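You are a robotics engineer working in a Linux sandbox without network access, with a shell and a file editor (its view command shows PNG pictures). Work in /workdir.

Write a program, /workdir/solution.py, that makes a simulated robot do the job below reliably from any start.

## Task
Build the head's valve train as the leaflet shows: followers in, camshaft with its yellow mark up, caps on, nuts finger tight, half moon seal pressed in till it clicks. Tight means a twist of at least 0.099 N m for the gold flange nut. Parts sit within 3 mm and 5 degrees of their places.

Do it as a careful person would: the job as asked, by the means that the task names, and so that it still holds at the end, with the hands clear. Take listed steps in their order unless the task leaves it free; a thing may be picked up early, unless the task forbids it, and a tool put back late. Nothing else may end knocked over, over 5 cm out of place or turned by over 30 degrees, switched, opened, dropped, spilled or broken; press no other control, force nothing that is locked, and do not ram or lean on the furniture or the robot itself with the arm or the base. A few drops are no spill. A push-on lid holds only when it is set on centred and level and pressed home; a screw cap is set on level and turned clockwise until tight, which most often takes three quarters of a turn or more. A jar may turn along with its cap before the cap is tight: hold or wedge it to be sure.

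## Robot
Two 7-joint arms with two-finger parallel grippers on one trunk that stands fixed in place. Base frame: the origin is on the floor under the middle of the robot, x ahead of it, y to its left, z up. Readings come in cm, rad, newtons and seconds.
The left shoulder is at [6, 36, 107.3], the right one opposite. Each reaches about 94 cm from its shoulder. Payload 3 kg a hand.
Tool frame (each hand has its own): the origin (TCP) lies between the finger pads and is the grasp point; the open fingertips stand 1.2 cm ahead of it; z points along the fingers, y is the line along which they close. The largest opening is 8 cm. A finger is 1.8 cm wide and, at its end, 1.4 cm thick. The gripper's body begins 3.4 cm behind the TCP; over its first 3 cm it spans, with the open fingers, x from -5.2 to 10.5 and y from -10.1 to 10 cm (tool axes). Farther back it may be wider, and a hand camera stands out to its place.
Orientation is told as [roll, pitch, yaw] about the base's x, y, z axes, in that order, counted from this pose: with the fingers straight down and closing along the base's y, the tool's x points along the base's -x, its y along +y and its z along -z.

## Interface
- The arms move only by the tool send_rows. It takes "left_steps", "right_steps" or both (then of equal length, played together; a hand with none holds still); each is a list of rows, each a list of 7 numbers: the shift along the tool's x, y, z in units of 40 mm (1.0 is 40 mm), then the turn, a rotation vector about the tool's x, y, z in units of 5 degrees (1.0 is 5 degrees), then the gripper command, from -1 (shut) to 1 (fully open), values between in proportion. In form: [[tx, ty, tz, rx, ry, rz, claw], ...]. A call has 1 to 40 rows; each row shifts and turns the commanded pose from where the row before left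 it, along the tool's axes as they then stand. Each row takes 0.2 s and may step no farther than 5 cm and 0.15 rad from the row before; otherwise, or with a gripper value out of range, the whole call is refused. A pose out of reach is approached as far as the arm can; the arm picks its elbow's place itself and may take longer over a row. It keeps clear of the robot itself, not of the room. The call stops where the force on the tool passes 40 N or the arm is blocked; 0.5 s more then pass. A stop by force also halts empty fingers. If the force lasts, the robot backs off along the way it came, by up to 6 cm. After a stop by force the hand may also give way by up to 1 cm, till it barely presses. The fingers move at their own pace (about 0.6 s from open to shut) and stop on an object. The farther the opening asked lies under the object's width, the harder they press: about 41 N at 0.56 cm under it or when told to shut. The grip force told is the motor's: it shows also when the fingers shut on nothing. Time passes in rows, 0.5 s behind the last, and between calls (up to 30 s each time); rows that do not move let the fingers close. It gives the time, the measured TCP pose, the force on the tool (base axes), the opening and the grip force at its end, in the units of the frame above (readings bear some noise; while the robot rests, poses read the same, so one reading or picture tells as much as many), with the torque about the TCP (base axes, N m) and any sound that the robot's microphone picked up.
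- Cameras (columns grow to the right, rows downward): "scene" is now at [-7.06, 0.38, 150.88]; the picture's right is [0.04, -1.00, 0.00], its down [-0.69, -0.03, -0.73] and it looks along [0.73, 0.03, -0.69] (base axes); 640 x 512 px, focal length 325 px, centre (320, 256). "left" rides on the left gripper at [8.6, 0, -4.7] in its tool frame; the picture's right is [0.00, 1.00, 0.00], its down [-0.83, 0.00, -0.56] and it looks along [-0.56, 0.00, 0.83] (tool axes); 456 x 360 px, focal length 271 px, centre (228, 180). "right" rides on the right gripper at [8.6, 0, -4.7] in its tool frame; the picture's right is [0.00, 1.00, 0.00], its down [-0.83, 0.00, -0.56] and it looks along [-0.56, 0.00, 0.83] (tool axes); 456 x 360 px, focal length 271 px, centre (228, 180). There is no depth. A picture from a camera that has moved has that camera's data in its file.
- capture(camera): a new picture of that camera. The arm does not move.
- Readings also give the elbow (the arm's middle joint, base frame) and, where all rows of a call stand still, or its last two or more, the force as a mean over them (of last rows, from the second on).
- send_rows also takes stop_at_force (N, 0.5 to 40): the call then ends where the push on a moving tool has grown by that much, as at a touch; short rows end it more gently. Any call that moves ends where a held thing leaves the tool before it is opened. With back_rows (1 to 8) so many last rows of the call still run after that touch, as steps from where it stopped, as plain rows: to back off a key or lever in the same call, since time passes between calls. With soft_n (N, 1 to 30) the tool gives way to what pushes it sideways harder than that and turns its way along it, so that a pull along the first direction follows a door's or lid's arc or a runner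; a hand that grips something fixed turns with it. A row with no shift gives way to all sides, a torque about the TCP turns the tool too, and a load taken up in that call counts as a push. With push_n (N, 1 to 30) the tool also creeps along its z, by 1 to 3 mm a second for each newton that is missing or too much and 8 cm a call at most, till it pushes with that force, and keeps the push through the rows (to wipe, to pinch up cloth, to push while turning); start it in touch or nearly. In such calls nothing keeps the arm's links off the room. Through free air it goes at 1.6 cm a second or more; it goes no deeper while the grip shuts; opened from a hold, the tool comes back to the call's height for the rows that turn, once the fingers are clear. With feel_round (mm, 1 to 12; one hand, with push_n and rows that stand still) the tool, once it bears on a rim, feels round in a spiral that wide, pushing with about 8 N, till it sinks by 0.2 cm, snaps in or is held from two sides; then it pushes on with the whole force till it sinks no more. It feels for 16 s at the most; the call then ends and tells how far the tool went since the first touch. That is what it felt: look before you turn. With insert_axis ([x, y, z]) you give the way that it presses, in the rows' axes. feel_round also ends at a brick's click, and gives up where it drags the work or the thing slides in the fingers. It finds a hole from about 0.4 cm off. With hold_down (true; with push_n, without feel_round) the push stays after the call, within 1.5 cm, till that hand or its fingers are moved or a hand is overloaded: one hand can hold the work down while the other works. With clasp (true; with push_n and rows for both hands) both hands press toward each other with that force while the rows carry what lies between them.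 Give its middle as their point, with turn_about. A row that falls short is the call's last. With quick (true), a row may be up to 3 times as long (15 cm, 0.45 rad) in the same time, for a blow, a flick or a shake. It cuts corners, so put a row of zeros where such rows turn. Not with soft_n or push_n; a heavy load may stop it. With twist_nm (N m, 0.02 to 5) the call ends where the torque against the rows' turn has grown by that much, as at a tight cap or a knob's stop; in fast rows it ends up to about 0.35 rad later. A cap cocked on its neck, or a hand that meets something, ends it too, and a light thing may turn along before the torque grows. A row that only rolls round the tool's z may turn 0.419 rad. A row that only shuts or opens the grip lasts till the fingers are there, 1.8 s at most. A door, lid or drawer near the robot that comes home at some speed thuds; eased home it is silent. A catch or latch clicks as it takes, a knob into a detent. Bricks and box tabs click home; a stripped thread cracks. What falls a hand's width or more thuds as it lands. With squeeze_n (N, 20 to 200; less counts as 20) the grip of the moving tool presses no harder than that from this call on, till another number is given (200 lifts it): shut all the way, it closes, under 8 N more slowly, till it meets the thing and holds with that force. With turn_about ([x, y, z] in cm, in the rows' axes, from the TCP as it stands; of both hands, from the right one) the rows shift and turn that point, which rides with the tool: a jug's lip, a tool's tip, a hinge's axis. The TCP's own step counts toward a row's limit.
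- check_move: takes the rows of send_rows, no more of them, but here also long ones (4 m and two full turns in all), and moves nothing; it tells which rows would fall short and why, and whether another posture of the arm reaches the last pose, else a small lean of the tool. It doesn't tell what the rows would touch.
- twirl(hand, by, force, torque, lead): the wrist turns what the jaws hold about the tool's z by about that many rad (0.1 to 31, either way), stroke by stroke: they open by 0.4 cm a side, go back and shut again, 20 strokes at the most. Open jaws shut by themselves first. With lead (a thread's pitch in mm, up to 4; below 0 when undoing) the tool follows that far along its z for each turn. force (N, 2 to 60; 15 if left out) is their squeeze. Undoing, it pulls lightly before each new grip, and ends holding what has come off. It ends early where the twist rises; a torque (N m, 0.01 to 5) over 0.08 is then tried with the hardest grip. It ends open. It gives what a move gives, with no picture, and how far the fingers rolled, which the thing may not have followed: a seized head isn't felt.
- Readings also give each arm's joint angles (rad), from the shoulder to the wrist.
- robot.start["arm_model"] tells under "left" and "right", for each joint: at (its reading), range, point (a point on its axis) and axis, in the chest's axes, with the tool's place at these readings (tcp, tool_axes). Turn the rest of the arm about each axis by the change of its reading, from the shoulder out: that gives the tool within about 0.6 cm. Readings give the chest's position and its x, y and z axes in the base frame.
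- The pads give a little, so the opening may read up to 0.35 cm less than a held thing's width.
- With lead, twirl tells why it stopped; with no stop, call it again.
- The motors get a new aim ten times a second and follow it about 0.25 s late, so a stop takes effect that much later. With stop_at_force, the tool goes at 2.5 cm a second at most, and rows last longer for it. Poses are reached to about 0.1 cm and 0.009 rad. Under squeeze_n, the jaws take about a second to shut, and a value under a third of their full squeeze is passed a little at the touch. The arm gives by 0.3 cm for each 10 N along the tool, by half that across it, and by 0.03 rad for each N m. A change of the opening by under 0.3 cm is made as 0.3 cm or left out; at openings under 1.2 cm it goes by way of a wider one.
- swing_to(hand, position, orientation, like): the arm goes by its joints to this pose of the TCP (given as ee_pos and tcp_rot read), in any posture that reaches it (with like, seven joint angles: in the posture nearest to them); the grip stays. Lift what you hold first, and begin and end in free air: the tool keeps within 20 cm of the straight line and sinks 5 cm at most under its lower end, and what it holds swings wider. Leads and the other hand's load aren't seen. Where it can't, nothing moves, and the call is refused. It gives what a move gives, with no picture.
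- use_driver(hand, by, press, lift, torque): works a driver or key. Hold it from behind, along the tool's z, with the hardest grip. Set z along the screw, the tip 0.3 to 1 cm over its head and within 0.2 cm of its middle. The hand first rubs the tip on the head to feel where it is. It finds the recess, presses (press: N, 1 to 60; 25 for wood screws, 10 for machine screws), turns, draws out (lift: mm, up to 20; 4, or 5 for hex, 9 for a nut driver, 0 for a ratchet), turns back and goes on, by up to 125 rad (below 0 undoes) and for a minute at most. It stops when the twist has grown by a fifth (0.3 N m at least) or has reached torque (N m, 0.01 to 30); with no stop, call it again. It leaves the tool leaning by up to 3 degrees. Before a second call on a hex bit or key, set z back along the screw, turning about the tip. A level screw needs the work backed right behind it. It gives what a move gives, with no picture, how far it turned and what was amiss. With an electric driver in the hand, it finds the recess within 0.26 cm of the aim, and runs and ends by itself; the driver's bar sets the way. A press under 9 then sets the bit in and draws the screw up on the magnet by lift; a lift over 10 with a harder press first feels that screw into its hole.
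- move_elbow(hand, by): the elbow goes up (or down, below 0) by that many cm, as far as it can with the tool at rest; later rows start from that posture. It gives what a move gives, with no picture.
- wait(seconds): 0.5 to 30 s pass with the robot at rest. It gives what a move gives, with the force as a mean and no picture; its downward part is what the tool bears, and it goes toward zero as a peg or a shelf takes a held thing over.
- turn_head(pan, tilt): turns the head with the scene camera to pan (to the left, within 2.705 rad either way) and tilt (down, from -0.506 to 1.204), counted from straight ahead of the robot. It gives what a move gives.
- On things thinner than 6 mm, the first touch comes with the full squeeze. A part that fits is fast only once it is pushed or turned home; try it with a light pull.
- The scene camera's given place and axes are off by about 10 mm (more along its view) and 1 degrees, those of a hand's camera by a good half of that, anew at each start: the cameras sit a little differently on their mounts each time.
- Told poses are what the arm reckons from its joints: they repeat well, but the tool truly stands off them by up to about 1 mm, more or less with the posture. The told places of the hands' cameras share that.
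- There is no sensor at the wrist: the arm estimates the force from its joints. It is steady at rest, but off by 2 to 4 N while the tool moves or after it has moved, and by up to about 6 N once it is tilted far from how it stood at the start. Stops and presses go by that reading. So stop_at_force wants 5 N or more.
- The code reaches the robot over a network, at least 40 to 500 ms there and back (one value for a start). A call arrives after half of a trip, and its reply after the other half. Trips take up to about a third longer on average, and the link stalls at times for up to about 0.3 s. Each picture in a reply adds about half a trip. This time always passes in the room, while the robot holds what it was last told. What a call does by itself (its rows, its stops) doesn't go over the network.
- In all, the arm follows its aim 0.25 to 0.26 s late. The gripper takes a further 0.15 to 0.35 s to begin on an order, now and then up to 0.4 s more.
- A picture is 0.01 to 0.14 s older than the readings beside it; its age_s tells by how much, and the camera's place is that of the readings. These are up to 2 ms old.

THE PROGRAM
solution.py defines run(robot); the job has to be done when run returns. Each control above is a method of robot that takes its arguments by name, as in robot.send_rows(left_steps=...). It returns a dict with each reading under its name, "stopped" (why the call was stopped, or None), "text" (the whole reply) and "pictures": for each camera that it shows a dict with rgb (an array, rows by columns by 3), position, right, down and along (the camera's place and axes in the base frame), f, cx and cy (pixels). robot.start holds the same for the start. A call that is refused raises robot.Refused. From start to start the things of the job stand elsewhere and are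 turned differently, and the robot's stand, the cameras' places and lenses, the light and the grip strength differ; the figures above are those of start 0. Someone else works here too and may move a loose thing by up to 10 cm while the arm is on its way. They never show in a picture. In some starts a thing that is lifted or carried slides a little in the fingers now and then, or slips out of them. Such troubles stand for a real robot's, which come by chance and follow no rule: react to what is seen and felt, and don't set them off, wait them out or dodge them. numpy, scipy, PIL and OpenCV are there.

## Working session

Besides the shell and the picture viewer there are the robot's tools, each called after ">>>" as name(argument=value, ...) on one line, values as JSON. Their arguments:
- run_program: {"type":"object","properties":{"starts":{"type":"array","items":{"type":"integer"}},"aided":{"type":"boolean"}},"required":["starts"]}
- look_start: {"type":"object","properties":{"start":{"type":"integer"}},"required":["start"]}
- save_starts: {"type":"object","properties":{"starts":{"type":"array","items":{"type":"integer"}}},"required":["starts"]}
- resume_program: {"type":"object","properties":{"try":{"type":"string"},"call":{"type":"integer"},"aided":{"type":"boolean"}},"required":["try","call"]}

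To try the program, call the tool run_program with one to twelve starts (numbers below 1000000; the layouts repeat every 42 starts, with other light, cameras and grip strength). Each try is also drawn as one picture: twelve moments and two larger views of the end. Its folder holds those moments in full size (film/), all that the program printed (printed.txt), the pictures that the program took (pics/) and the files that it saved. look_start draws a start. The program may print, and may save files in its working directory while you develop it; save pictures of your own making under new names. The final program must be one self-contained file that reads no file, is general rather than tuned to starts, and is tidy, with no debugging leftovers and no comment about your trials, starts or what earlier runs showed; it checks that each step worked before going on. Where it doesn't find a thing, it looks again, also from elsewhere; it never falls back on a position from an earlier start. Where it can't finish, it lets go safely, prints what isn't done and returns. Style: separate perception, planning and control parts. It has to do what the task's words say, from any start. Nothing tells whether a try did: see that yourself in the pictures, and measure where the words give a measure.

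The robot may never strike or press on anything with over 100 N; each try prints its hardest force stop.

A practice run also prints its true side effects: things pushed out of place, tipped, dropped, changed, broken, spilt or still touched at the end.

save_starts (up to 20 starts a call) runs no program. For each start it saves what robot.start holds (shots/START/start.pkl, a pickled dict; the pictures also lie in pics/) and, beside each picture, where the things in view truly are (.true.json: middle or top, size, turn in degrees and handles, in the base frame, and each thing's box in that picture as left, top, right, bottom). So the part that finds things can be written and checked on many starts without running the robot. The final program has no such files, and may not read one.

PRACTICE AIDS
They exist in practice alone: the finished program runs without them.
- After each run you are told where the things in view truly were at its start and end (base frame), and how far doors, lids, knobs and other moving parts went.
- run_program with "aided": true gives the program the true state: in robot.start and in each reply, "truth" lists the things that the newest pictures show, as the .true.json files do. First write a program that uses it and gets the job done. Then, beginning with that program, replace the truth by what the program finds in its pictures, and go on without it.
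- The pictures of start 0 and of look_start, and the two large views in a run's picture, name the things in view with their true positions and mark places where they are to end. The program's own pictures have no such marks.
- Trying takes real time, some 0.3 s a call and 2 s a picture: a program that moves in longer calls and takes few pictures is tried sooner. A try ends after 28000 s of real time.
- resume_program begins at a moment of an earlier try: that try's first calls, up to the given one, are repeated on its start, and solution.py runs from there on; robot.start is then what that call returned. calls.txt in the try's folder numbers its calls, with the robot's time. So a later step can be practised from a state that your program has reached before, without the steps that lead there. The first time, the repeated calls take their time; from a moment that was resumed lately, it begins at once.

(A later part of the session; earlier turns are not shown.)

```bash
cd /workdir; cat dev/src/a_geometry.py dev/src/b_things.py
```

```text
"""Builds the valve train of a cylinder head with two arms.

The order is the leaflet's: followers, camshaft, caps, nuts, half moon seal.
Lengths are in cm, angles in degrees and forces in N; a pose is a 4 x 4 matrix.

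The file has five parts: geometry, perception, planning, control and the job.
"""
import itertools
from contextlib import suppress
from dataclasses import dataclass, replace

import cv2
import numpy as np
from scipy.ndimage import gaussian_filter1d, map_coordinates
from scipy.optimize import least_squares
from scipy.spatial.transform import Rotation


class Trouble(Exception):
    """A step did not work out; the caller may try it again."""


# ============================================================================
# Geometry: poses, and the shapes of the head, the parts and the hand
# ============================================================================

def shift(x=0.0, y=0.0, z=0.0):
    pose = np.eye(4)
    pose[:3, 3] = x, y, z
    return pose


def spin(x=0.0, y=0.0, z=0.0):
    """The pose turned by a rotation vector."""
    pose = np.eye(4)
    pose[:3, :3] = Rotation.from_rotvec([x, y, z], degrees=True).as_matrix()
    return pose


def inverse(pose):
    return np.linalg.inv(pose)


def apply(pose, points):
    return np.asarray(points, float) @ pose[:3, :3].T + pose[:3, 3]


def wrap(angle):
    return (angle + 180) % 360 - 180


def yaw_of(pose):
    return np.degrees(np.arctan2(pose[1, 0], pose[0, 0]))


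def unrolled(pose):
    """The pose turned about its own y till its z is on top."""
    return pose @ spin(y=np.degrees(np.arctan2(pose[2, 0], pose[2, 2])))


def angle_between(a, b):
    return np.degrees(np.arccos(np.clip(a @ b / np.linalg.norm(a) / np.linalg.norm(b), -1, 1)))


def sin(angle):
    return np.sin(np.radians(angle))


def cos(angle):
    return np.cos(np.radians(angle))


FINGERS_DOWN = spin(y=180)


def tool_pose(position, yaw=0.0, pitch=0.0, roll=0.0):
    """A positive pitch leans the wrist away from the camera's side."""
    return shift(*position) @ spin(z=yaw) @ spin(y=pitch) @ spin(x=roll) @ FINGERS_DOWN


def arc(radius, start=0, end=360, count=24):
    angles = np.linspace(start, end, count, endpoint=end - start < 360)
    return radius * np.c_[cos(angles), sin(angles)]


class Prism:
    """An anticlockwise outline drawn out from low to high along the last of its axes."""

    GRAIN = 0.04

    def __init__(self, outline, low, high, axes="xyz"):
        self.outline, self.low, self.high = np.array(outline, float), low, high
        self.axes = np.eye(3)[["xyz".index(axis) for axis in axes]]
        self.corner = self.outline.min(0) - 2 * self.GRAIN
        cells = np.round((self.outline - self.corner) / self.GRAIN).astype(np.int32)
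        mask = cv2.fillPoly(np.zeros(cells.max(0)[::-1] + 3, np.uint8), [cells], 1)
        self.mask = cv2.erode(mask, np.ones((3, 3), np.uint8)).T > 0

    @property
    def corners(self):
        return np.array([[*corner, level] for corner in self.outline for level in (self.low, self.high)]) @ self.axes

    def contains(self, points):
        local = points @ self.axes.T
        cells = np.round((local[..., :2] - self.corner) / self.GRAIN).astype(int)
        cells = np.clip(cells, 0, np.array(self.mask.shape) - 1)
        between = (local[..., 2] > self.low + self.GRAIN) & (local[..., 2] < self.high - self.GRAIN)
        return between & self.mask[cells[..., 0], cells[..., 1]]

    def edges(self, spacing):
        """Rows of point, tangent, normal (only where the surface is round) and dark side."""
        rows, none = [], np.zeros(3)
        sides = np.roll(self.outline, -1, 0) - self.outline
        normals = sides[:, ::-1] * [1, -1] / np.linalg.norm(sides, axis=1)[:, None]
        for corner, side, normal, before in zip(self.outline, sides, normals, np.roll(normals, 1, 0)):
            for share, level in itertools.product(shares(np.linalg.norm(side), spacing), (self.low, self.high)):
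                rows.append([[*corner + share * side, level], [-normal[1], normal[0], 0], none, none])
            rounded = [*(normal + before) / 2, 0] if angle_between(normal, before) < 25 else none
            for share in shares(self.high - self.low, spacing):
                rows.append([[*corner, self.low + share * (self.high - self.low)], [0, 0, 1], rounded, none])
        return np.array(rows, float) @ self.axes


def shares(length, spacing):
    count = max(1, round(length / spacing))
    return (np.arange(count) + 0.5) / count


def dark_disc(centre, radius, count=24):
    """Edge rows of a hole or a dark face that looks along z."""
    outward = np.c_[arc(1, count=count), np.zeros(count)]
    return np.stack([centre + radius * outward, np.cross([0, 0, 1], outward), 0 * outward, -outward], 1)


class Shape:
    """A part as the cameras see it: the edges of some prisms, and its dark discs."""

    def __init__(self, prisms, discs=(), spacing=0.25):
        self.prisms = prisms
        self.rows = np.concatenate([prism.edges(spacing) for prism in prisms] + list(discs))
        self.centre = (self.points.min(0) + self.points.max(0)) / 2
        self.radius = np.linalg.norm(self.points - self.centre, axis=1).max()
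        self.girth = np.linalg.norm((self.points - self.centre)[:, :2], axis=1).max()

    @property
    def points(self):
        return self.rows[:, 0]

    @property
    def height(self):
        return max(prism.corners[:, 2].max() for prism in self.prisms)

    def seen_from(self, eye):
        """The edge rows that show from a point of the part's own frame."""
        sight = eye - self.points
        sight /= np.linalg.norm(sight, axis=1)[:, None]
        shows = np.abs(np.sum(self.rows[:, 2] * sight, 1)) < sin(7.5)
        shows &= np.abs(np.sum(self.rows[:, 1] * sight, 1)) < cos(20)
        rays = self.points[shows, None] + np.geomspace(0.1, 6, 24)[:, None] * sight[shows, None]
        hidden = np.any([prism.contains(rays).any(1) for prism in self.prisms], 0)
        return self.rows[shows][~hidden]


# The head's frame lies on the camshaft's axis at the middle bearing, with z up,
# y toward the seal's end and x across, away from the robot.
BORES = (-12.3, -6.9, -2.7, 2.7, 6.9, 12.3)
BEARINGS = (0.0, 9.6, -9.6)
STUD_X, STUD_TOP = 2.4, 3.1
WALL_X, NOTCH_Y = 5.85, 15.2
BENCH_Z, FLOOR_Z = -12.05, -2.55
BOLT_HOLES = np.array([[x, y, -2.25] for x in (-4.2, 4.2) for y in (-13.7, -4.8, 4.8, 13.7)])
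BOLT_HOLE_RADIUS = 0.46

# Obstacles are blocks of (middle x, middle y, half x, half y, top) in their owner's frame.
HEAD_BLOCKS = (
    [(0, 0, 6.2, 15.4, FLOOR_Z), (0, 0, 7.4, 14, FLOOR_Z)]
    + [(x, y, 1.05, 1.05, z) for x, y, z in BOLT_HOLES]
    + [(side * WALL_X, 0, 0.35, 15.4, 0) for side in (-1, 1)]
    + [(0, side * NOTCH_Y, 6.2, 0.3, 0) for side in (-1, 1)]
    + [(0, side * 11.3, 9.3, 2.0, BENCH_Z + 2.5) for side in (-1, 1)]
    + [(0, y, 3.35, 0.8, 0) for y in BEARINGS]
    + [(x, y, 0.4, 0.4, STUD_TOP) for x in (-STUD_X, STUD_X) for y in BEARINGS])
LEAFLET_BLOCKS = [(22.7 + step, 0, 10, 22.8, 1.6 * step - 2.9) for step in range(18)]
RACK_POSE, RACK_BLOCKS = shift(-4.4, 36.8) @ spin(z=8), [(37, 16.5, 38, 17.5, 16.5)]
IGNITION_BLOCKS = [(0, -73, 25, 20, 5), (35, -65, 20, 20, 18), (-17.2, -43, 1.5, 6.5, -7.5), (13.5, -43, 1.5, 6.5, -7.5)]
FIXED_BLOCKS = HEAD_BLOCKS + LEAFLET_BLOCKS + IGNITION_BLOCKS
REST_PLATE = -3.3
REST_BLOCKS = [(0, 0, 3.6, 13.5, REST_PLATE), (0, 9.6, 2.6, 1, 0), (0, -9.6, 2.6, 1, 0)]

SPROCKET_Y, MARK_RADIUS = -16.45, 3.6


@dataclass(eq=False)
class Kind:
    """A sort of part. Its frame has the axes of the head's when it is built in.

    It looks the same after a turn by symmetry about its z. Fallen, it lies with one of the tilts about its x.
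    """

    name: str
    shape: Shape
    symmetry: int
    tilts: tuple = (0, 90, 180)


def follower_shape():
    return Shape([Prism(arc(1.48), 0, 2.55)], [dark_disc([0, 0, 2.6], 1.215, 48)])


def camshaft_shape():
    stretches = [(1.1, SPROCKET_Y, 14.0), (3.1, SPROCKET_Y - 0.35, SPROCKET_Y + 0.35)]
    stretches += [(1.2, y - 0.9, y + 0.9) for y in BEARINGS]
    stretches += [(1.6, y - 0.7, y + 0.7) for y in BORES]
    stretches += [(1.55, y - 0.15, y + 0.15) for y in (-8.45, -10.75)]
    return Shape([Prism(arc(radius), low, high, "zxy") for radius, low, high in stretches], spacing=0.4)


def cap_shape():
    back = [(3.35, 0), (3.35, 1.9), (1.7, 2), (0.8, 2.12), (-0.8, 2.12), (-1.7, 2), (-3.35, 1.9), (-3.35, 0)]
    body = Prism(np.vstack([back, arc(1.2, 180, 0, 12)]), -0.8, 0.8, "xzy")
    return Shape([body], [dark_disc([x, 0, z], 0.42) for x in (-STUD_X, STUD_X) for z in (0, 2)])


def nut_shape():
    prisms = [Prism(arc(0.75, count=6), 0.15, 1.05), Prism(arc(0.78), 0, 0.15)]
    return Shape(prisms, [dark_disc([0, 0, z], 0.38) for z in (0, 1.1)], spacing=0.12)


def seal_shape(cradled=False):
    layers = [(1.67, -0.66, -0.35), (1.4, -0.55, 0.55), (1.67, 0.35, 0.66)]
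    prisms = [Prism(arc(radius, 180, 360, 13), low, high, "xzy") for radius, low, high in layers]
    if cradled:
        block = [(-2.42, -0.84), (-2.42, -1.75), (2.42, -1.75), (2.42, -0.84)]
        prisms.append(Prism(np.vstack([block, arc(1.67, 330, 210, 9)]), -0.7, 0.7, "xzy"))
    shape = Shape(prisms, spacing=0.15)
    flush = np.all(np.abs(shape.points) < [1.38, 0.6, 0.01], 1) | (np.abs(np.abs(shape.points[:, 1]) - 0.55) < 1e-6)
    shape.rows = shape.rows[~flush]
    return shape


FOLLOWER = Kind("follower", follower_shape(), 10, (0, 25, 48, 70, 90, 110, 132, 155, 180))
CAMSHAFT = Kind("camshaft", camshaft_shape(), 360, (0,))
CAP = Kind("cap", cap_shape(), 180)
NUT = Kind("nut", nut_shape(), 60)
SEAL = Kind("seal", seal_shape(), 180)
CRADLED_SEAL = seal_shape(cradled=True)


@dataclass(eq=False)
class Part:
    """One part. It has a seat once it is in one, and is fitted when that has been checked."""

    kind: Kind
    pose: np.ndarray
    cradled: bool = False
    seat: np.ndarray = None
    fitted: bool = False

    @property
    def shape(self):
        return CRADLED_SEAL if self.cradled else self.kind.shape

    @property
    def centre(self):
        return apply(self.pose, self.shape.centre)

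    @property
    def foot(self):
        return apply(self.pose, self.shape.points)[:, 2].min()

    @property
    def core(self):
        """Points well inside the part."""
        return apply(self.pose, self.shape.centre + 0.7 * (self.shape.points[::5] - self.shape.centre))

    @property
    def upright(self):
        return self.kind is CAMSHAFT or self.pose[2, 2] > cos(12)

    @property
    def over_seat(self):
        return self.pose[2, 3] - self.seat[2, 3]

    @property
    def in_head(self):
        return np.all(np.abs(self.centre[:2]) < [7, 16]) and self.centre[2] > FLOOR_Z - 2

    @property
    def in_wall(self):
        """Whether the part would pass through one of the head's walls."""
        x, y, z = np.abs(apply(self.pose, self.shape.points) - [0, 0, FLOOR_Z / 2]).T
        return np.any((np.abs(np.maximum(x - WALL_X, y - NOTCH_Y)) < 0.13) & (x > 2) & (z < 0.85))

    def at(self, pose):
        return replace(self, pose=pose)

    def overlaps(self, other):
        if np.linalg.norm(self.centre - other.centre) > self.shape.radius + other.shape.radius:
            return False
        core = apply(inverse(other.pose), self.core)
        return np.any([prism.contains(core) for prism in other.shape.prisms], 0).mean() > 0.1

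    def resting(self, x, y, level, yaw=0.0):
        """The part turned by a yaw and set on a level surface with its middle over x, y."""
        turned = self.at(spin(z=yaw) @ self.pose)
        return self.at(shift(x - turned.centre[0], y - turned.centre[1], level - turned.foot) @ turned.pose)


def box_points(x, y, z, spacing=0.9):
    """Points on the faces of a box that is given by its three spans."""
    ticks = [np.linspace(low, high, int(np.ceil(abs(high - low) / spacing)) + 1) for low, high in (x, y, z)]
    points = np.stack(np.meshgrid(*ticks), -1).reshape(-1, 3)
    return points[np.any((points == [x[0], y[0], z[0]]) | (points == [x[1], y[1], z[1]]), 1)]


# The hand in its tool frame: body, rear tab, camera and wrist.
CAMERA_MOUNT = shift(8.6, 0, -4.7) @ spin(y=-34.17) @ spin(z=90)
HAND_BODY = np.vstack([
    box_points((-1.95, 1.95), (-10.1, 10.1), (-7, -3.4), 1.0),
    box_points((-3.1, 3.1), (-10.1, 10.1), (-11, -7), 2.1),
    box_points((-5.2, -3.1), (-1.8, 1.8), (-7, -4.5)),
    box_points((2, 9.5), (-1.8, 1.8), (-6, -4.7)),
    box_points((9.5, 10.8), (-1.8, 1.8), (-8, -6)),
    box_points((-4.8, 4.8), (-9.5, 9.5), (-15, -11), 2.4),
    box_points((-4.8, 4.8), (-4.8, 4.8), (-28, -15), 2.4)])
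WRIST_BACK, WRIST_OFFSET, WRIST_RADIUS = 20.7, 8.8, 5.5

# The forearm's end round the wrist, with x away from the shoulder and y toward the other arm.
FOREARM_END = box_points((-14, 6), (-6, 14), (-6, 6), 3.4)


def finger_points(opening):
    finger = np.vstack([box_points((-0.9, 0.9), (0, 1.4), (-0.6, 1.2)),
                        box_points((-1.1, 1.1), (0, 2.0), (-1.8, -0.9)),
                        box_points((-1.1, 1.1), (0, 2.7), (-3.4, -2.2))]) + [0, opening / 2, 0]
    return np.vstack([finger, finger * [1, -1, 1]])
```

```bash
cd /workdir; cat dev/src/c_perception.py
```

```text
# ============================================================================
# Perception: the hand cameras, the head's place and the parts' poses
# ============================================================================

class View:
    """A hand camera's picture, with the poses of the tool and the camera and the fingers' gap."""

    def __init__(self, picture, tool, mount, gap):
        self.rgb = picture["rgb"].astype(np.float32)
        self.focal = picture["f"]
        self.middle = np.array([picture["cx"], picture["cy"]]) - 0.5
        self.tool, self.mount, self.gap = tool, mount, gap
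        self.edges = edge_field(self.rgb)

    @property
    def eye(self):
        return (self.tool @ self.mount)[:3, 3]

    def project(self, points, mount=None):
        local = apply(inverse(self.tool @ (self.mount if mount is None else mount)), points)
        return self.middle + self.focal * local[..., :2] / np.maximum(local[..., 2:], 1e-3)

    def shows(self, points, margin=2):
        """Which points are in the picture and not behind the fingers."""
        pixels = self.project(points)
        shown = np.all((pixels >= margin) & (pixels < np.array(self.rgb.shape[1::-1]) - margin), -1)
        eye = self.mount[:3, 3]
        sights = apply(inverse(self.tool), points) - eye
        for face in (1.0, -1.0):
            share = (face - eye[0]) / np.minimum(sights[..., 0], -1e-3)
            _, y, z = np.moveaxis(eye + share[..., None] * sights, -1, 0)
            shown &= (share > 1) | (z > 1.35) | (np.abs(y) < self.gap / 2 - 0.05)
        return shown

    def sights(self, pixels):
        """The directions in which pixels look."""
        local = np.concatenate([(pixels - self.middle) / self.focal, np.ones_like(pixels[..., :1])], -1)
        return local @ (self.tool @ self.mount)[:3, :3].T / np.linalg.norm(local, axis=-1, keepdims=True)

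    def colours(self, points):
        return sample(self.rgb, self.project(points))

    def plan(self, centre, radius, scale):
        """The level plane round a point as seen from above: colours, points, and which are in view."""
        steps = np.arange(-round(radius * scale), round(radius * scale) + 1) / scale
        points = centre + np.stack([*np.meshgrid(steps, steps), np.zeros((len(steps),) * 2)], -1)
        return self.colours(points), points, self.shows(points)


def sample(image, pixels):
    if image.ndim == 3:
        return np.stack([sample(image[..., channel], pixels) for channel in range(3)], -1)
    return map_coordinates(image, [pixels[..., 1], pixels[..., 0]], order=1, mode="nearest")


def edge_field(rgb):
    """Gradients as complex numbers that point to the brighter side: about 1 on a clear edge, 0 beside it."""
    smooth = cv2.GaussianBlur(rgb, (0, 0), 0.8)
    slopes = (cv2.Scharr(smooth, -1, 1, 0) + 1j * cv2.Scharr(smooth, -1, 0, 1)) / 32
    slope = np.take_along_axis(slopes, np.abs(slopes).argmax(2)[..., None], 2)[..., 0]
    strength = np.abs(slope).astype(np.float32)
    grain = 0.3 + 1.5 * np.percentile(strength[strength > 0], 30)
    return slope / (cv2.dilate(strength, np.ones((5, 5), np.uint8)) + grain)


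def visible_rows(part, view):
    return part.shape.seen_from(apply(inverse(part.pose), view.eye))


def edge_profiles(part, view, offsets):
    """The part's visible edge points, their normals in the picture, and the evidence along these."""
    rows = visible_rows(part, view)
    rows = rows[view.shows(apply(part.pose, rows[:, 0]))]
    points = apply(part.pose, rows[:, 0])
    pixels = view.project(points)
    along, darker = ((view.project(apply(part.pose, rows[:, 0] + 0.01 * rows[:, k])) - pixels) @ [1, 1j] for k in (1, 3))
    normals = 1j * along / np.abs(along)
    sides = -np.sign((darker * normals.conj()).real) * rows[:, 3].any(1)
    spots = (pixels @ [1, 1j])[:, None] + offsets * normals[:, None]
    slopes = sample(view.edges, np.stack([spots.real, spots.imag], -1)) * normals.conj()[:, None]
    evidence = np.maximum(slopes.real ** 2 - 3 * slopes.imag ** 2, 0) * (slopes.real * sides[:, None] >= 0)
    return points, np.c_[normals.real, normals.imag], evidence, 1.0 + np.abs(sides)


def agreement(part, view):
    """The share of the part's edges that the picture bears out; edges of every direction must show."""
    _, normals, evidence, weights = edge_profiles(part, view, np.array([-0.7, 0, 0.7]))
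    if len(weights) < 20 + len(visible_rows(part, view)) * (0.15 if part.kind is CAMSHAFT else 0.3):
        return 0.0
    directions = np.c_[cos(np.arange(0, 180, 22.5)), sin(np.arange(0, 180, 22.5))]
    groups = weights * (directions @ normals.T) ** 8
    return np.exp(np.mean(np.log(0.01 + groups @ evidence.max(1) / (groups.sum(1) + 1e-6))))


def moved(pose, pivot, motion):
    """The pose after a motion of (shift, rotation vector) about a point."""
    return shift(*pivot + motion[:3]) @ spin(*motion[3:]) @ shift(*-pivot) @ pose


def align(part, views, freedoms):
    """Fits a part to the pictures; each freedom is a motion as large as the doubt about it."""
    freedoms = np.array(freedoms, float)
    offsets = np.arange(-24, 24.1, 0.5)
    trials = np.random.default_rng(0).uniform(-1, 1, (2500, len(freedoms)))
    for width in (1, 0.5, 0.25, 0.1, 0.04):
        votes = np.zeros(len(trials))
        for view in views:
            points, normals, evidence, weights = edge_profiles(part, view, offsets)
            if len(points) == 0:
                continue
            steps = [view.project(apply(moved(np.eye(4), part.centre, 0.01 * motion), points)) for motion in freedoms]
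            gains = 100 * width * np.sum((np.array(steps) - view.project(points)) * normals, 2)
            blur = np.sqrt(np.mean(gains ** 2) * len(freedoms)) / len(trials) ** (1 / len(freedoms))
            evidence = gaussian_filter1d(evidence, 0.5 + 2 * blur, axis=1)
            cells = np.clip(np.round(2 * (trials @ gains - offsets[0])).astype(int), 0, len(offsets) - 1)
            votes += evidence[np.arange(len(points)), cells] @ weights
        best = trials[np.argsort(votes)[-1 if width > 0.2 else -8:]].mean(0)
        part = part.at(moved(part.pose, part.centre, width * best @ freedoms))
    return part
```

```bash
cd /workdir; cat dev/src/d_finding.py
```

```text
def peaks(scores, apart, floor, count):
    """Row and column of the highest local maxima."""
    highest = cv2.dilate(scores, np.ones((2 * apart + 1,) * 2, np.uint8))
    cells = np.argwhere((scores >= highest) & (scores > floor))
    return cells[np.argsort(-scores[tuple(cells.T)])[:count]]


def bolt_holes_near(view, centre, radius):
    """Points of a level plane that look like one of the head's bolt holes, the best first."""
    scale = 10
    colours, points, shown = view.plan(centre, radius, scale)
    distance = np.hypot(*np.mgrid[-8:9, -8:9]) / scale
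    template = np.clip((distance - BOLT_HOLE_RADIUS) * 6 + 0.5, 0, 1).astype(np.float32)
    scores = np.pad(cv2.matchTemplate(np.log(colours.mean(2) + 10), template, cv2.TM_CCOEFF_NORMED), 8) * shown
    return points[tuple(peaks(scores, 8, 0.65, 40).T)]


def find_head(view):
    """A first pose of the head from the pattern of its bolt holes, or None."""
    best, most = None, 6
    pattern = BOLT_HOLES[:, 0] + 1j * BOLT_HOLES[:, 1]
    for depth in (24, 27, 30, 33, 37):
        below = view.eye - [0, 0, depth]
        spots = (bolt_holes_near(view, below, 0.9 * depth) - below) @ [1, 1j, 0]
        for (a, b), row in itertools.product(itertools.permutations(spots, 2), range(4)):
            factor = (b - a) / (pattern[row + 4] - pattern[row])
            if not 0.85 < abs(factor) < 1.15 or factor.real < 0:
                continue
            gaps = np.abs((a + factor * (pattern - pattern[row]))[:, None] - spots)
            met = gaps.min(1) < 0.9
            if met.sum() > most:
                factor, middle = np.polyfit(pattern[met], spots[gaps.argmin(1)[met]], 1)
                place = view.eye + np.array([middle.real, middle.imag, -depth]) / abs(factor)
                best = shift(*place) @ spin(z=np.angle(factor, deg=True)) @ shift(z=-BOLT_HOLES[0, 2])
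                most = met.sum()
    return best


def bolt_hole_pixel(view, near, doubt):
    """The pixel of the middle of the bolt hole near a point, or None if no round hole shows there."""
    grey = view.rgb.mean(2)
    outward = np.c_[arc(1, count=32), np.zeros(32)]
    circle = np.c_[outward[:, :2], np.ones(32)]
    radii = np.linspace(0.2, 0.8, 25)
    for centre in bolt_holes_near(view, near, doubt + 1)[:3]:
        for _ in range(4):
            spokes = sample(grey, view.project(centre + radii[:, None] * outward[:, None]))
            rise = np.maximum(np.diff(np.sqrt(spokes + 5)), 0) ** 2
            rim = rise @ (radii[1:] + radii[:-1]) / 2 / (rise.sum(1) + 1e-6)
            fit = np.linalg.lstsq(circle, rim, rcond=None)[0]
            centre = centre + [fit[0], fit[1], 0]
        dark = spokes[:, -1].min() > 1.3 * spokes[:, 0].mean()
        if dark and np.std(rim - circle @ fit) < 0.045 and abs(fit[2] - BOLT_HOLE_RADIUS) < 0.09:
            return view.project(centre)
    return None


class Calibration:
    """Fits the head's pose and the camera's place on the hand to the bolt holes in several views."""

    PRIOR = np.array([5, 5, 5, 10, 0.7, 0.7, 0.7, 0.7, 0.7, 0.7])
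    WOBBLE = np.array([0.03, 0.03, 0.03, 0.06, 0.06, 0.06])

    def __init__(self):
        self.head, self.mount = np.eye(4), CAMERA_MOUNT
        self.middle, self.prior = np.zeros(10), self.PRIOR.copy()
        self.sightings = []
        self.misfit = np.inf

    def add(self, view):
        view.mount = self.mount
        doubt = 3.0 if len(self.sightings) < 3 else 1.0
        pixels = [bolt_hole_pixel(view, hole, doubt) for hole in apply(self.head, BOLT_HOLES)]
        seen = [k for k, pixel in enumerate(pixels) if pixel is not None]
        if len(seen) >= 3:
            self.sightings.append((view, BOLT_HOLES[seen], np.array([pixels[k] for k in seen])))
            self.solve()

    def fix_height(self, height):
        """Takes in the head's height as a touch has told it."""
        self.middle[2], self.prior[2] = height, 0.02
        self.solve()

    @staticmethod
    def poses(values):
        return shift(*values[:3]) @ spin(z=values[3]), CAMERA_MOUNT @ shift(*values[4:7]) @ spin(*values[7:10])

    def misses(self, values):
        head, mount = self.poses(values)
        return np.concatenate([
            (view.project(apply(head, holes), mount @ shift(*wobble[:3]) @ spin(*wobble[3:])) - pixels).ravel()
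            for (view, holes, pixels), wobble in zip(self.sightings, values[10:].reshape(-1, 6))])

    def solve(self):
        spread = np.r_[self.prior, np.tile(self.WOBBLE, len(self.sightings))]
        middle = np.r_[self.middle, np.zeros(6 * len(self.sightings))]
        fit = least_squares(lambda v: np.r_[self.misses(v) / 0.2, (v - middle) / spread], middle, loss="soft_l1")
        self.head, self.mount = self.poses(fit.x)
        self.misfit = np.median(np.abs(self.misses(fit.x)))


def loose_freedoms(sideways, height, turn):
    return np.eye(6)[[0, 1, 2, 5]] * np.array([sideways, sideways, height, turn])[:, None]


def sighted_freedoms(part, view, sideways, height):
    """The doubt about a resting part that was seen in one picture: most along the line of sight."""
    freedoms = loose_freedoms(sideways, height, 1.5 if part.kind is CAMSHAFT else 10)
    sight = view.eye - part.centre
    freedoms[2, :3] = sight * height / sight[2]
    return freedoms[:3] if part.kind is FOLLOWER and abs(part.pose[2, 2]) > 0.99 else freedoms


def sway(part):
    """The angle through which a part is tried out: the longer it is, the less."""
    return min(16, 70 / part.shape.radius)


def tilt_freedoms(part):
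    return np.diag([0.25, 0.25, 0.35, sway(part), sway(part), sway(part) / 3])


def held_freedoms(tool, sink, turn):
    """The doubt about a held part: it may sink between the pads and turn between them."""
    across, none = tool[:3, 1], np.zeros(3)
    return np.array([[0, 0, sink, 0, 0, 0], np.r_[0.15 * across, none], np.r_[none, turn * across]])


def wooden(colours):
    red, green, blue = np.moveaxis(colours + 4, -1, 0)
    return (red > 1.3 * blue) & (green > 0.6 * red) & (green < 0.92 * red) & (blue > 0.4 * green)


def golden(colours):
    red, green, blue = np.moveaxis(colours + 4, -1, 0)
    return (blue < 0.62 * green) & (green > 0.68 * red - 4) & (green < 1.05 * red)


def colour_fit(part, view):
    """From 0 to 1, how well the picture has the part's colours where the part would be."""
    def colours(points):
        return view.colours(apply(part.pose, points))

    if part.cradled:
        ends = wooden(colours([[x, 0, -0.84] for x in (-2.05, 2.05)]))
        others = wooden(colours([[0, 0, 0], [0, -1.8, -1.75], [0, 1.8, -1.75], [-3.5, 0, -1.75], [3.5, 0, -1.75]]))
        return ends.any() and not others.any()
    if part.kind is CAMSHAFT:
        return 0.7 if mark_angle(part.pose, view) is None else 1.0
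    inner = colours(part.shape.centre + 0.7 * (visible_rows(part, view)[:, 0] - part.shape.centre))
    if part.kind is FOLLOWER and part.upright:
        inner = colours(np.c_[arc(0.8), np.full(24, 2.6)])
    if part.kind is NUT:
        return golden(inner).mean() > 0.6
    usual = np.median(inner, 0)
    grey = usual.max() < 1.35 * usual.min() + 5
    return grey and (part.kind is not SEAL or usual.mean() < np.percentile(view.rgb, 85))


def likely_places(model, colours, scale):
    """Where in a picture from above the colours allow for such a part."""
    if model.kind is NUT:
        return cv2.blur(golden(colours).astype(np.float32), (scale, scale)) > 0.3
    if model.cradled:
        _, labels, stats, _ = cv2.connectedComponentsWithStats(wooden(colours).astype(np.uint8))
        small = (stats[:, 2:4].max(1) < 7 * scale) & (stats[:, 4] > 0.3 * scale ** 2)
        return cv2.distanceTransform((~small[labels]).astype(np.uint8), cv2.DIST_L2, 3) < 2.2 * scale
    return True


def likeness(part, views):
    """How well some pictures show a part as it is thought to lie, from 0 to 1."""
    return np.mean([agreement(part, view) * colour_fit(part, view) for view in views])


def match_maps(model, yaws, view, centre, radius, scale):
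    """For each yaw, how well a picture bears out a part that rests at each point round a centre."""
    part, size = model.resting(*centre), model.shape.radius
    level = np.percentile(apply(part.pose, visible_rows(part, view)[:, 0])[:, 2], 70)
    colours, _, shown = view.plan(np.r_[centre[:2], level], radius + size, scale)
    field = edge_field(colours) * shown
    half = int(size * scale * 1.3) + 3
    scores = np.zeros((len(yaws), *field.shape), np.float32)
    for score, yaw in zip(scores, yaws):
        part = model.resting(*centre, yaw)
        rows = visible_rows(part, view)
        spots, ahead, darker = (
            on_level(apply(part.pose, rows[:, 0] + 0.01 * step), view.eye, level) - (centre[0] + 1j * centre[1])
            for step in (0, rows[:, 1], rows[:, 3]))
        normals = 1j * (ahead - spots) / np.abs(ahead - spots)
        bright = -normals * np.sign(((darker - spots) * normals.conj()).real) * rows[:, 3].any(1)
        cells = np.clip(np.round(np.c_[spots.imag, spots.real] * scale).astype(int) + half, 0, 2 * half)
        weights = 1 / np.sum((normals[:, None] * normals.conj()).real ** 8, 1)
        score += correlate(field ** 2, cells, weights * normals ** 2, half) + correlate(field, cells, weights * bright, half)
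        score /= weights @ (1 + np.abs(bright))
    scores *= likely_places(model, colours, scale)
    return scores


def spot_parts(model, views, centre, radius, count, rises=None):
    """Where, round a point of a level surface, pictures show a part in the model's posture.

    With rises, the part may rest that much higher; the search is then finer, and its finds may lie close together.
    """
    scale = 4 if model.kind is CAMSHAFT else 9 if rises is None else 15
    rises, apart = ([0], scale) if rises is None else (rises, 2)
    span = model.kind.symmetry if abs(model.pose[2, 2]) > 0.99 else 360
    yaws = np.arange(0, span, min(15, np.degrees(0.24 / min(model.shape.radius, 7.5))))
    half = round(radius * scale)
    scores = np.zeros((len(rises), len(yaws), 2 * half + 1, 2 * half + 1), np.float32)
    for view in views:
        maps = match_maps(model, yaws, view, centre, radius, scale)
        sight = model.resting(*centre).centre - view.eye
        inner = slice(maps.shape[1] // 2 - half, maps.shape[1] // 2 + half + 1)
        for score, rise in zip(scores, rises):
            score += np.roll(maps, np.round(rise * scale * sight[:2] / sight[2]).astype(int), (2, 1))[:, inner, inner]
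    steps = np.arange(-half, half + 1) / scale
    best = scores.max((0, 1)) * (np.hypot(*np.meshgrid(steps, steps)) < radius) / len(views)
    found = []
    for row, column in peaks(best, apart, 0.05, count):
        rise, yaw = np.unravel_index(scores[:, :, row, column].argmax(), scores.shape[:2])
        found.append(model.resting(*centre + [steps[column], steps[row], rises[rise]], yaws[yaw]))
    return found


def clearest(parts, views):
    return sorted(parts, key=lambda part: -likeness(part, views))


def sight_parts(kind, view, level, count):
    """The upright parts that one picture seems to show on a level surface, the clearest first."""
    sight = view.sights(view.middle - [0, view.focal * sin(8)])
    centre = view.eye + sight * (level - view.eye[2]) / sight[2]
    models = [Part(kind, np.eye(4), cradled) for cradled in {False, kind is SEAL}]
    found = [part for model in models for part in spot_parts(model, [view], centre, 18, count)]
    return clearest([align(part, [view], sighted_freedoms(part, view, 0.3, 0.7)) for part in found], [view])


def identify(kind, views, point, possible):
    """The part, in any possible posture, that best explains some pictures of a place from all round; or None."""
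    models = [Part(kind, spin(x=tilt)) for tilt in kind.tilts] + [Part(kind, np.eye(4), True)] * (kind is SEAL)
    found = []
    for model in models:
        in_head = point[2] - (model.centre[2] - model.foot) + np.array([-1.6, 0, 1.6])
        levels, rise = (in_head, 0.75) if point[2] > FLOOR_Z - 3 else (BENCH_Z + np.array([0.3, 1.2]), 0.45)
        guesses = [part for level in levels for part in spot_parts(
            model, views, np.r_[point[:2], level], 3.8, 36, np.arange(-rise, rise + 0.1, 0.15))]
        guesses = clearest(filter(possible, guesses), views)[:3]
        found += [align(part, views, loose_freedoms(0.2, 0.2, 0.4 * sway(part))) for part in guesses]
    found = clearest(filter(possible, found), views)[:4]
    tilted = [align(part, views, tilt_freedoms(part)) for part in found]
    return max(filter(possible, found + tilted), key=lambda part: likeness(part, views) / (1.1 if part in tilted else 1), default=None)


def changes(before, after, known, size):
    """Pixels round which a picture differs from an earlier one from nearly the same pose, the plainest first.

    Where known parts are or were, a change counts for less. The size is that of the change sought, in pixels.
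    """
    pixels = np.stack(np.meshgrid(*map(np.arange, after.rgb.shape[1::-1])), -1).astype(float)
    points = after.eye + 22 * after.sights(pixels)
    old, new = (np.log(cv2.GaussianBlur(rgb, (0, 0), 1.2) + 15) for rgb in (before.colours(points), after.rgb))
    new -= cv2.GaussianBlur(np.clip(new - old, -0.3, 0.3), (0, 0), 40)
    patch = np.ones((4, 4), np.uint8)
    excess = np.maximum(new - cv2.dilate(old, patch), cv2.erode(old, patch) - new).max(2)
    weights = (before.shows(points) & after.shows(points)).astype(np.float32)
    expected = np.zeros_like(weights)
    for part in known:
        for prism in part.shape.prisms:
            corners = np.clip(after.project(apply(part.pose, prism.corners)), -2000, 2000)
            cv2.fillConvexPoly(expected, cv2.convexHull(corners.astype(np.int32)), 1)
    weights *= 1 - 0.8 * cv2.dilate(expected, np.ones((9, 9), np.uint8))
    scores = cv2.GaussianBlur(weights * np.clip(excess / 0.12 - 0.3, 0, 1), (0, 0), size / 2)
    return peaks(scores, round(size), 0.14, 3)[:, ::-1].astype(float)


def on_level(points, eye, level):
    """Where the lines from the eye through points meet a level plane, as x + iy."""
    return (eye + (points - eye) * ((level - eye[2]) / (points[:, 2:] - eye[2]))) @ [1, 1j, 0]


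def correlate(field, cells, values, half):
    kernel = np.zeros((2 * half + 1,) * 2, complex)
    np.add.at(kernel, tuple(cells.T), values)
    return sum(cv2.filter2D(part(field).astype(np.float32), -1, part(kernel).astype(np.float32))
               for part in (np.real, np.imag))


def mark_angle(pose, view):
    """By how much a camshaft is rolled about its y away from this pose, or None if its mark does not show."""
    angles = np.arange(-180.0, 180.0, 0.5)
    ring = np.c_[MARK_RADIUS * sin(angles), np.full(len(angles), SPROCKET_Y), MARK_RADIUS * cos(angles)]
    facing = (ring * [1, 0, 1]) @ apply(inverse(pose), view.eye) > 0
    colours = view.colours(apply(pose, ring))
    yellow = golden(colours) & (colours[:, 1] > 50) & facing & view.shows(apply(pose, ring))
    spread = np.mean(np.exp(1j * np.radians(angles[yellow]))) if yellow.sum() > 8 else 0
    return np.angle(spread, deg=True) if abs(spread) > 0.98 else None


def bare_spots(views, relief):
    """Rows of x, y, level and the room round it for the bare bench that the pictures show round the head."""
    scale = 4
    plans = [view.plan(np.array([0, 0, BENCH_Z]), 40, scale) for view in views]
    points = plans[0][1]
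    by_head = (np.abs(points[..., 0]) < 20) & (np.abs(points[..., 1] - 7) < 22)
    bare = np.zeros(points.shape[:2], bool)
    for view, (colours, _, shown) in zip(views, plans):
        tones = np.log(cv2.GaussianBlur(colours, (0, 0), 1) + 8)
        slope = np.hypot(cv2.Sobel(tones, -1, 1, 0), cv2.Sobel(tones, -1, 0, 1)).max(2) / 8 * scale
        smooth = shown & (slope < 0.3) & (points[..., 0] < 12) & ~wooden(colours)
        smooth[smooth] = ~relief.hides(points[smooth], view.eye)
        if np.sum(smooth & by_head) > 30 * scale ** 2:
            change = tones - np.median(tones[smooth & by_head], 0)
            bare |= smooth & (np.ptp(change, axis=2) < 0.1) & (np.abs(change.mean(2) + 0.1) < 0.6)
    room = cv2.distanceTransform(bare.astype(np.uint8), cv2.DIST_L2, 5) / scale
    return np.c_[points[room > 1.5], room[room > 1.5]]
```

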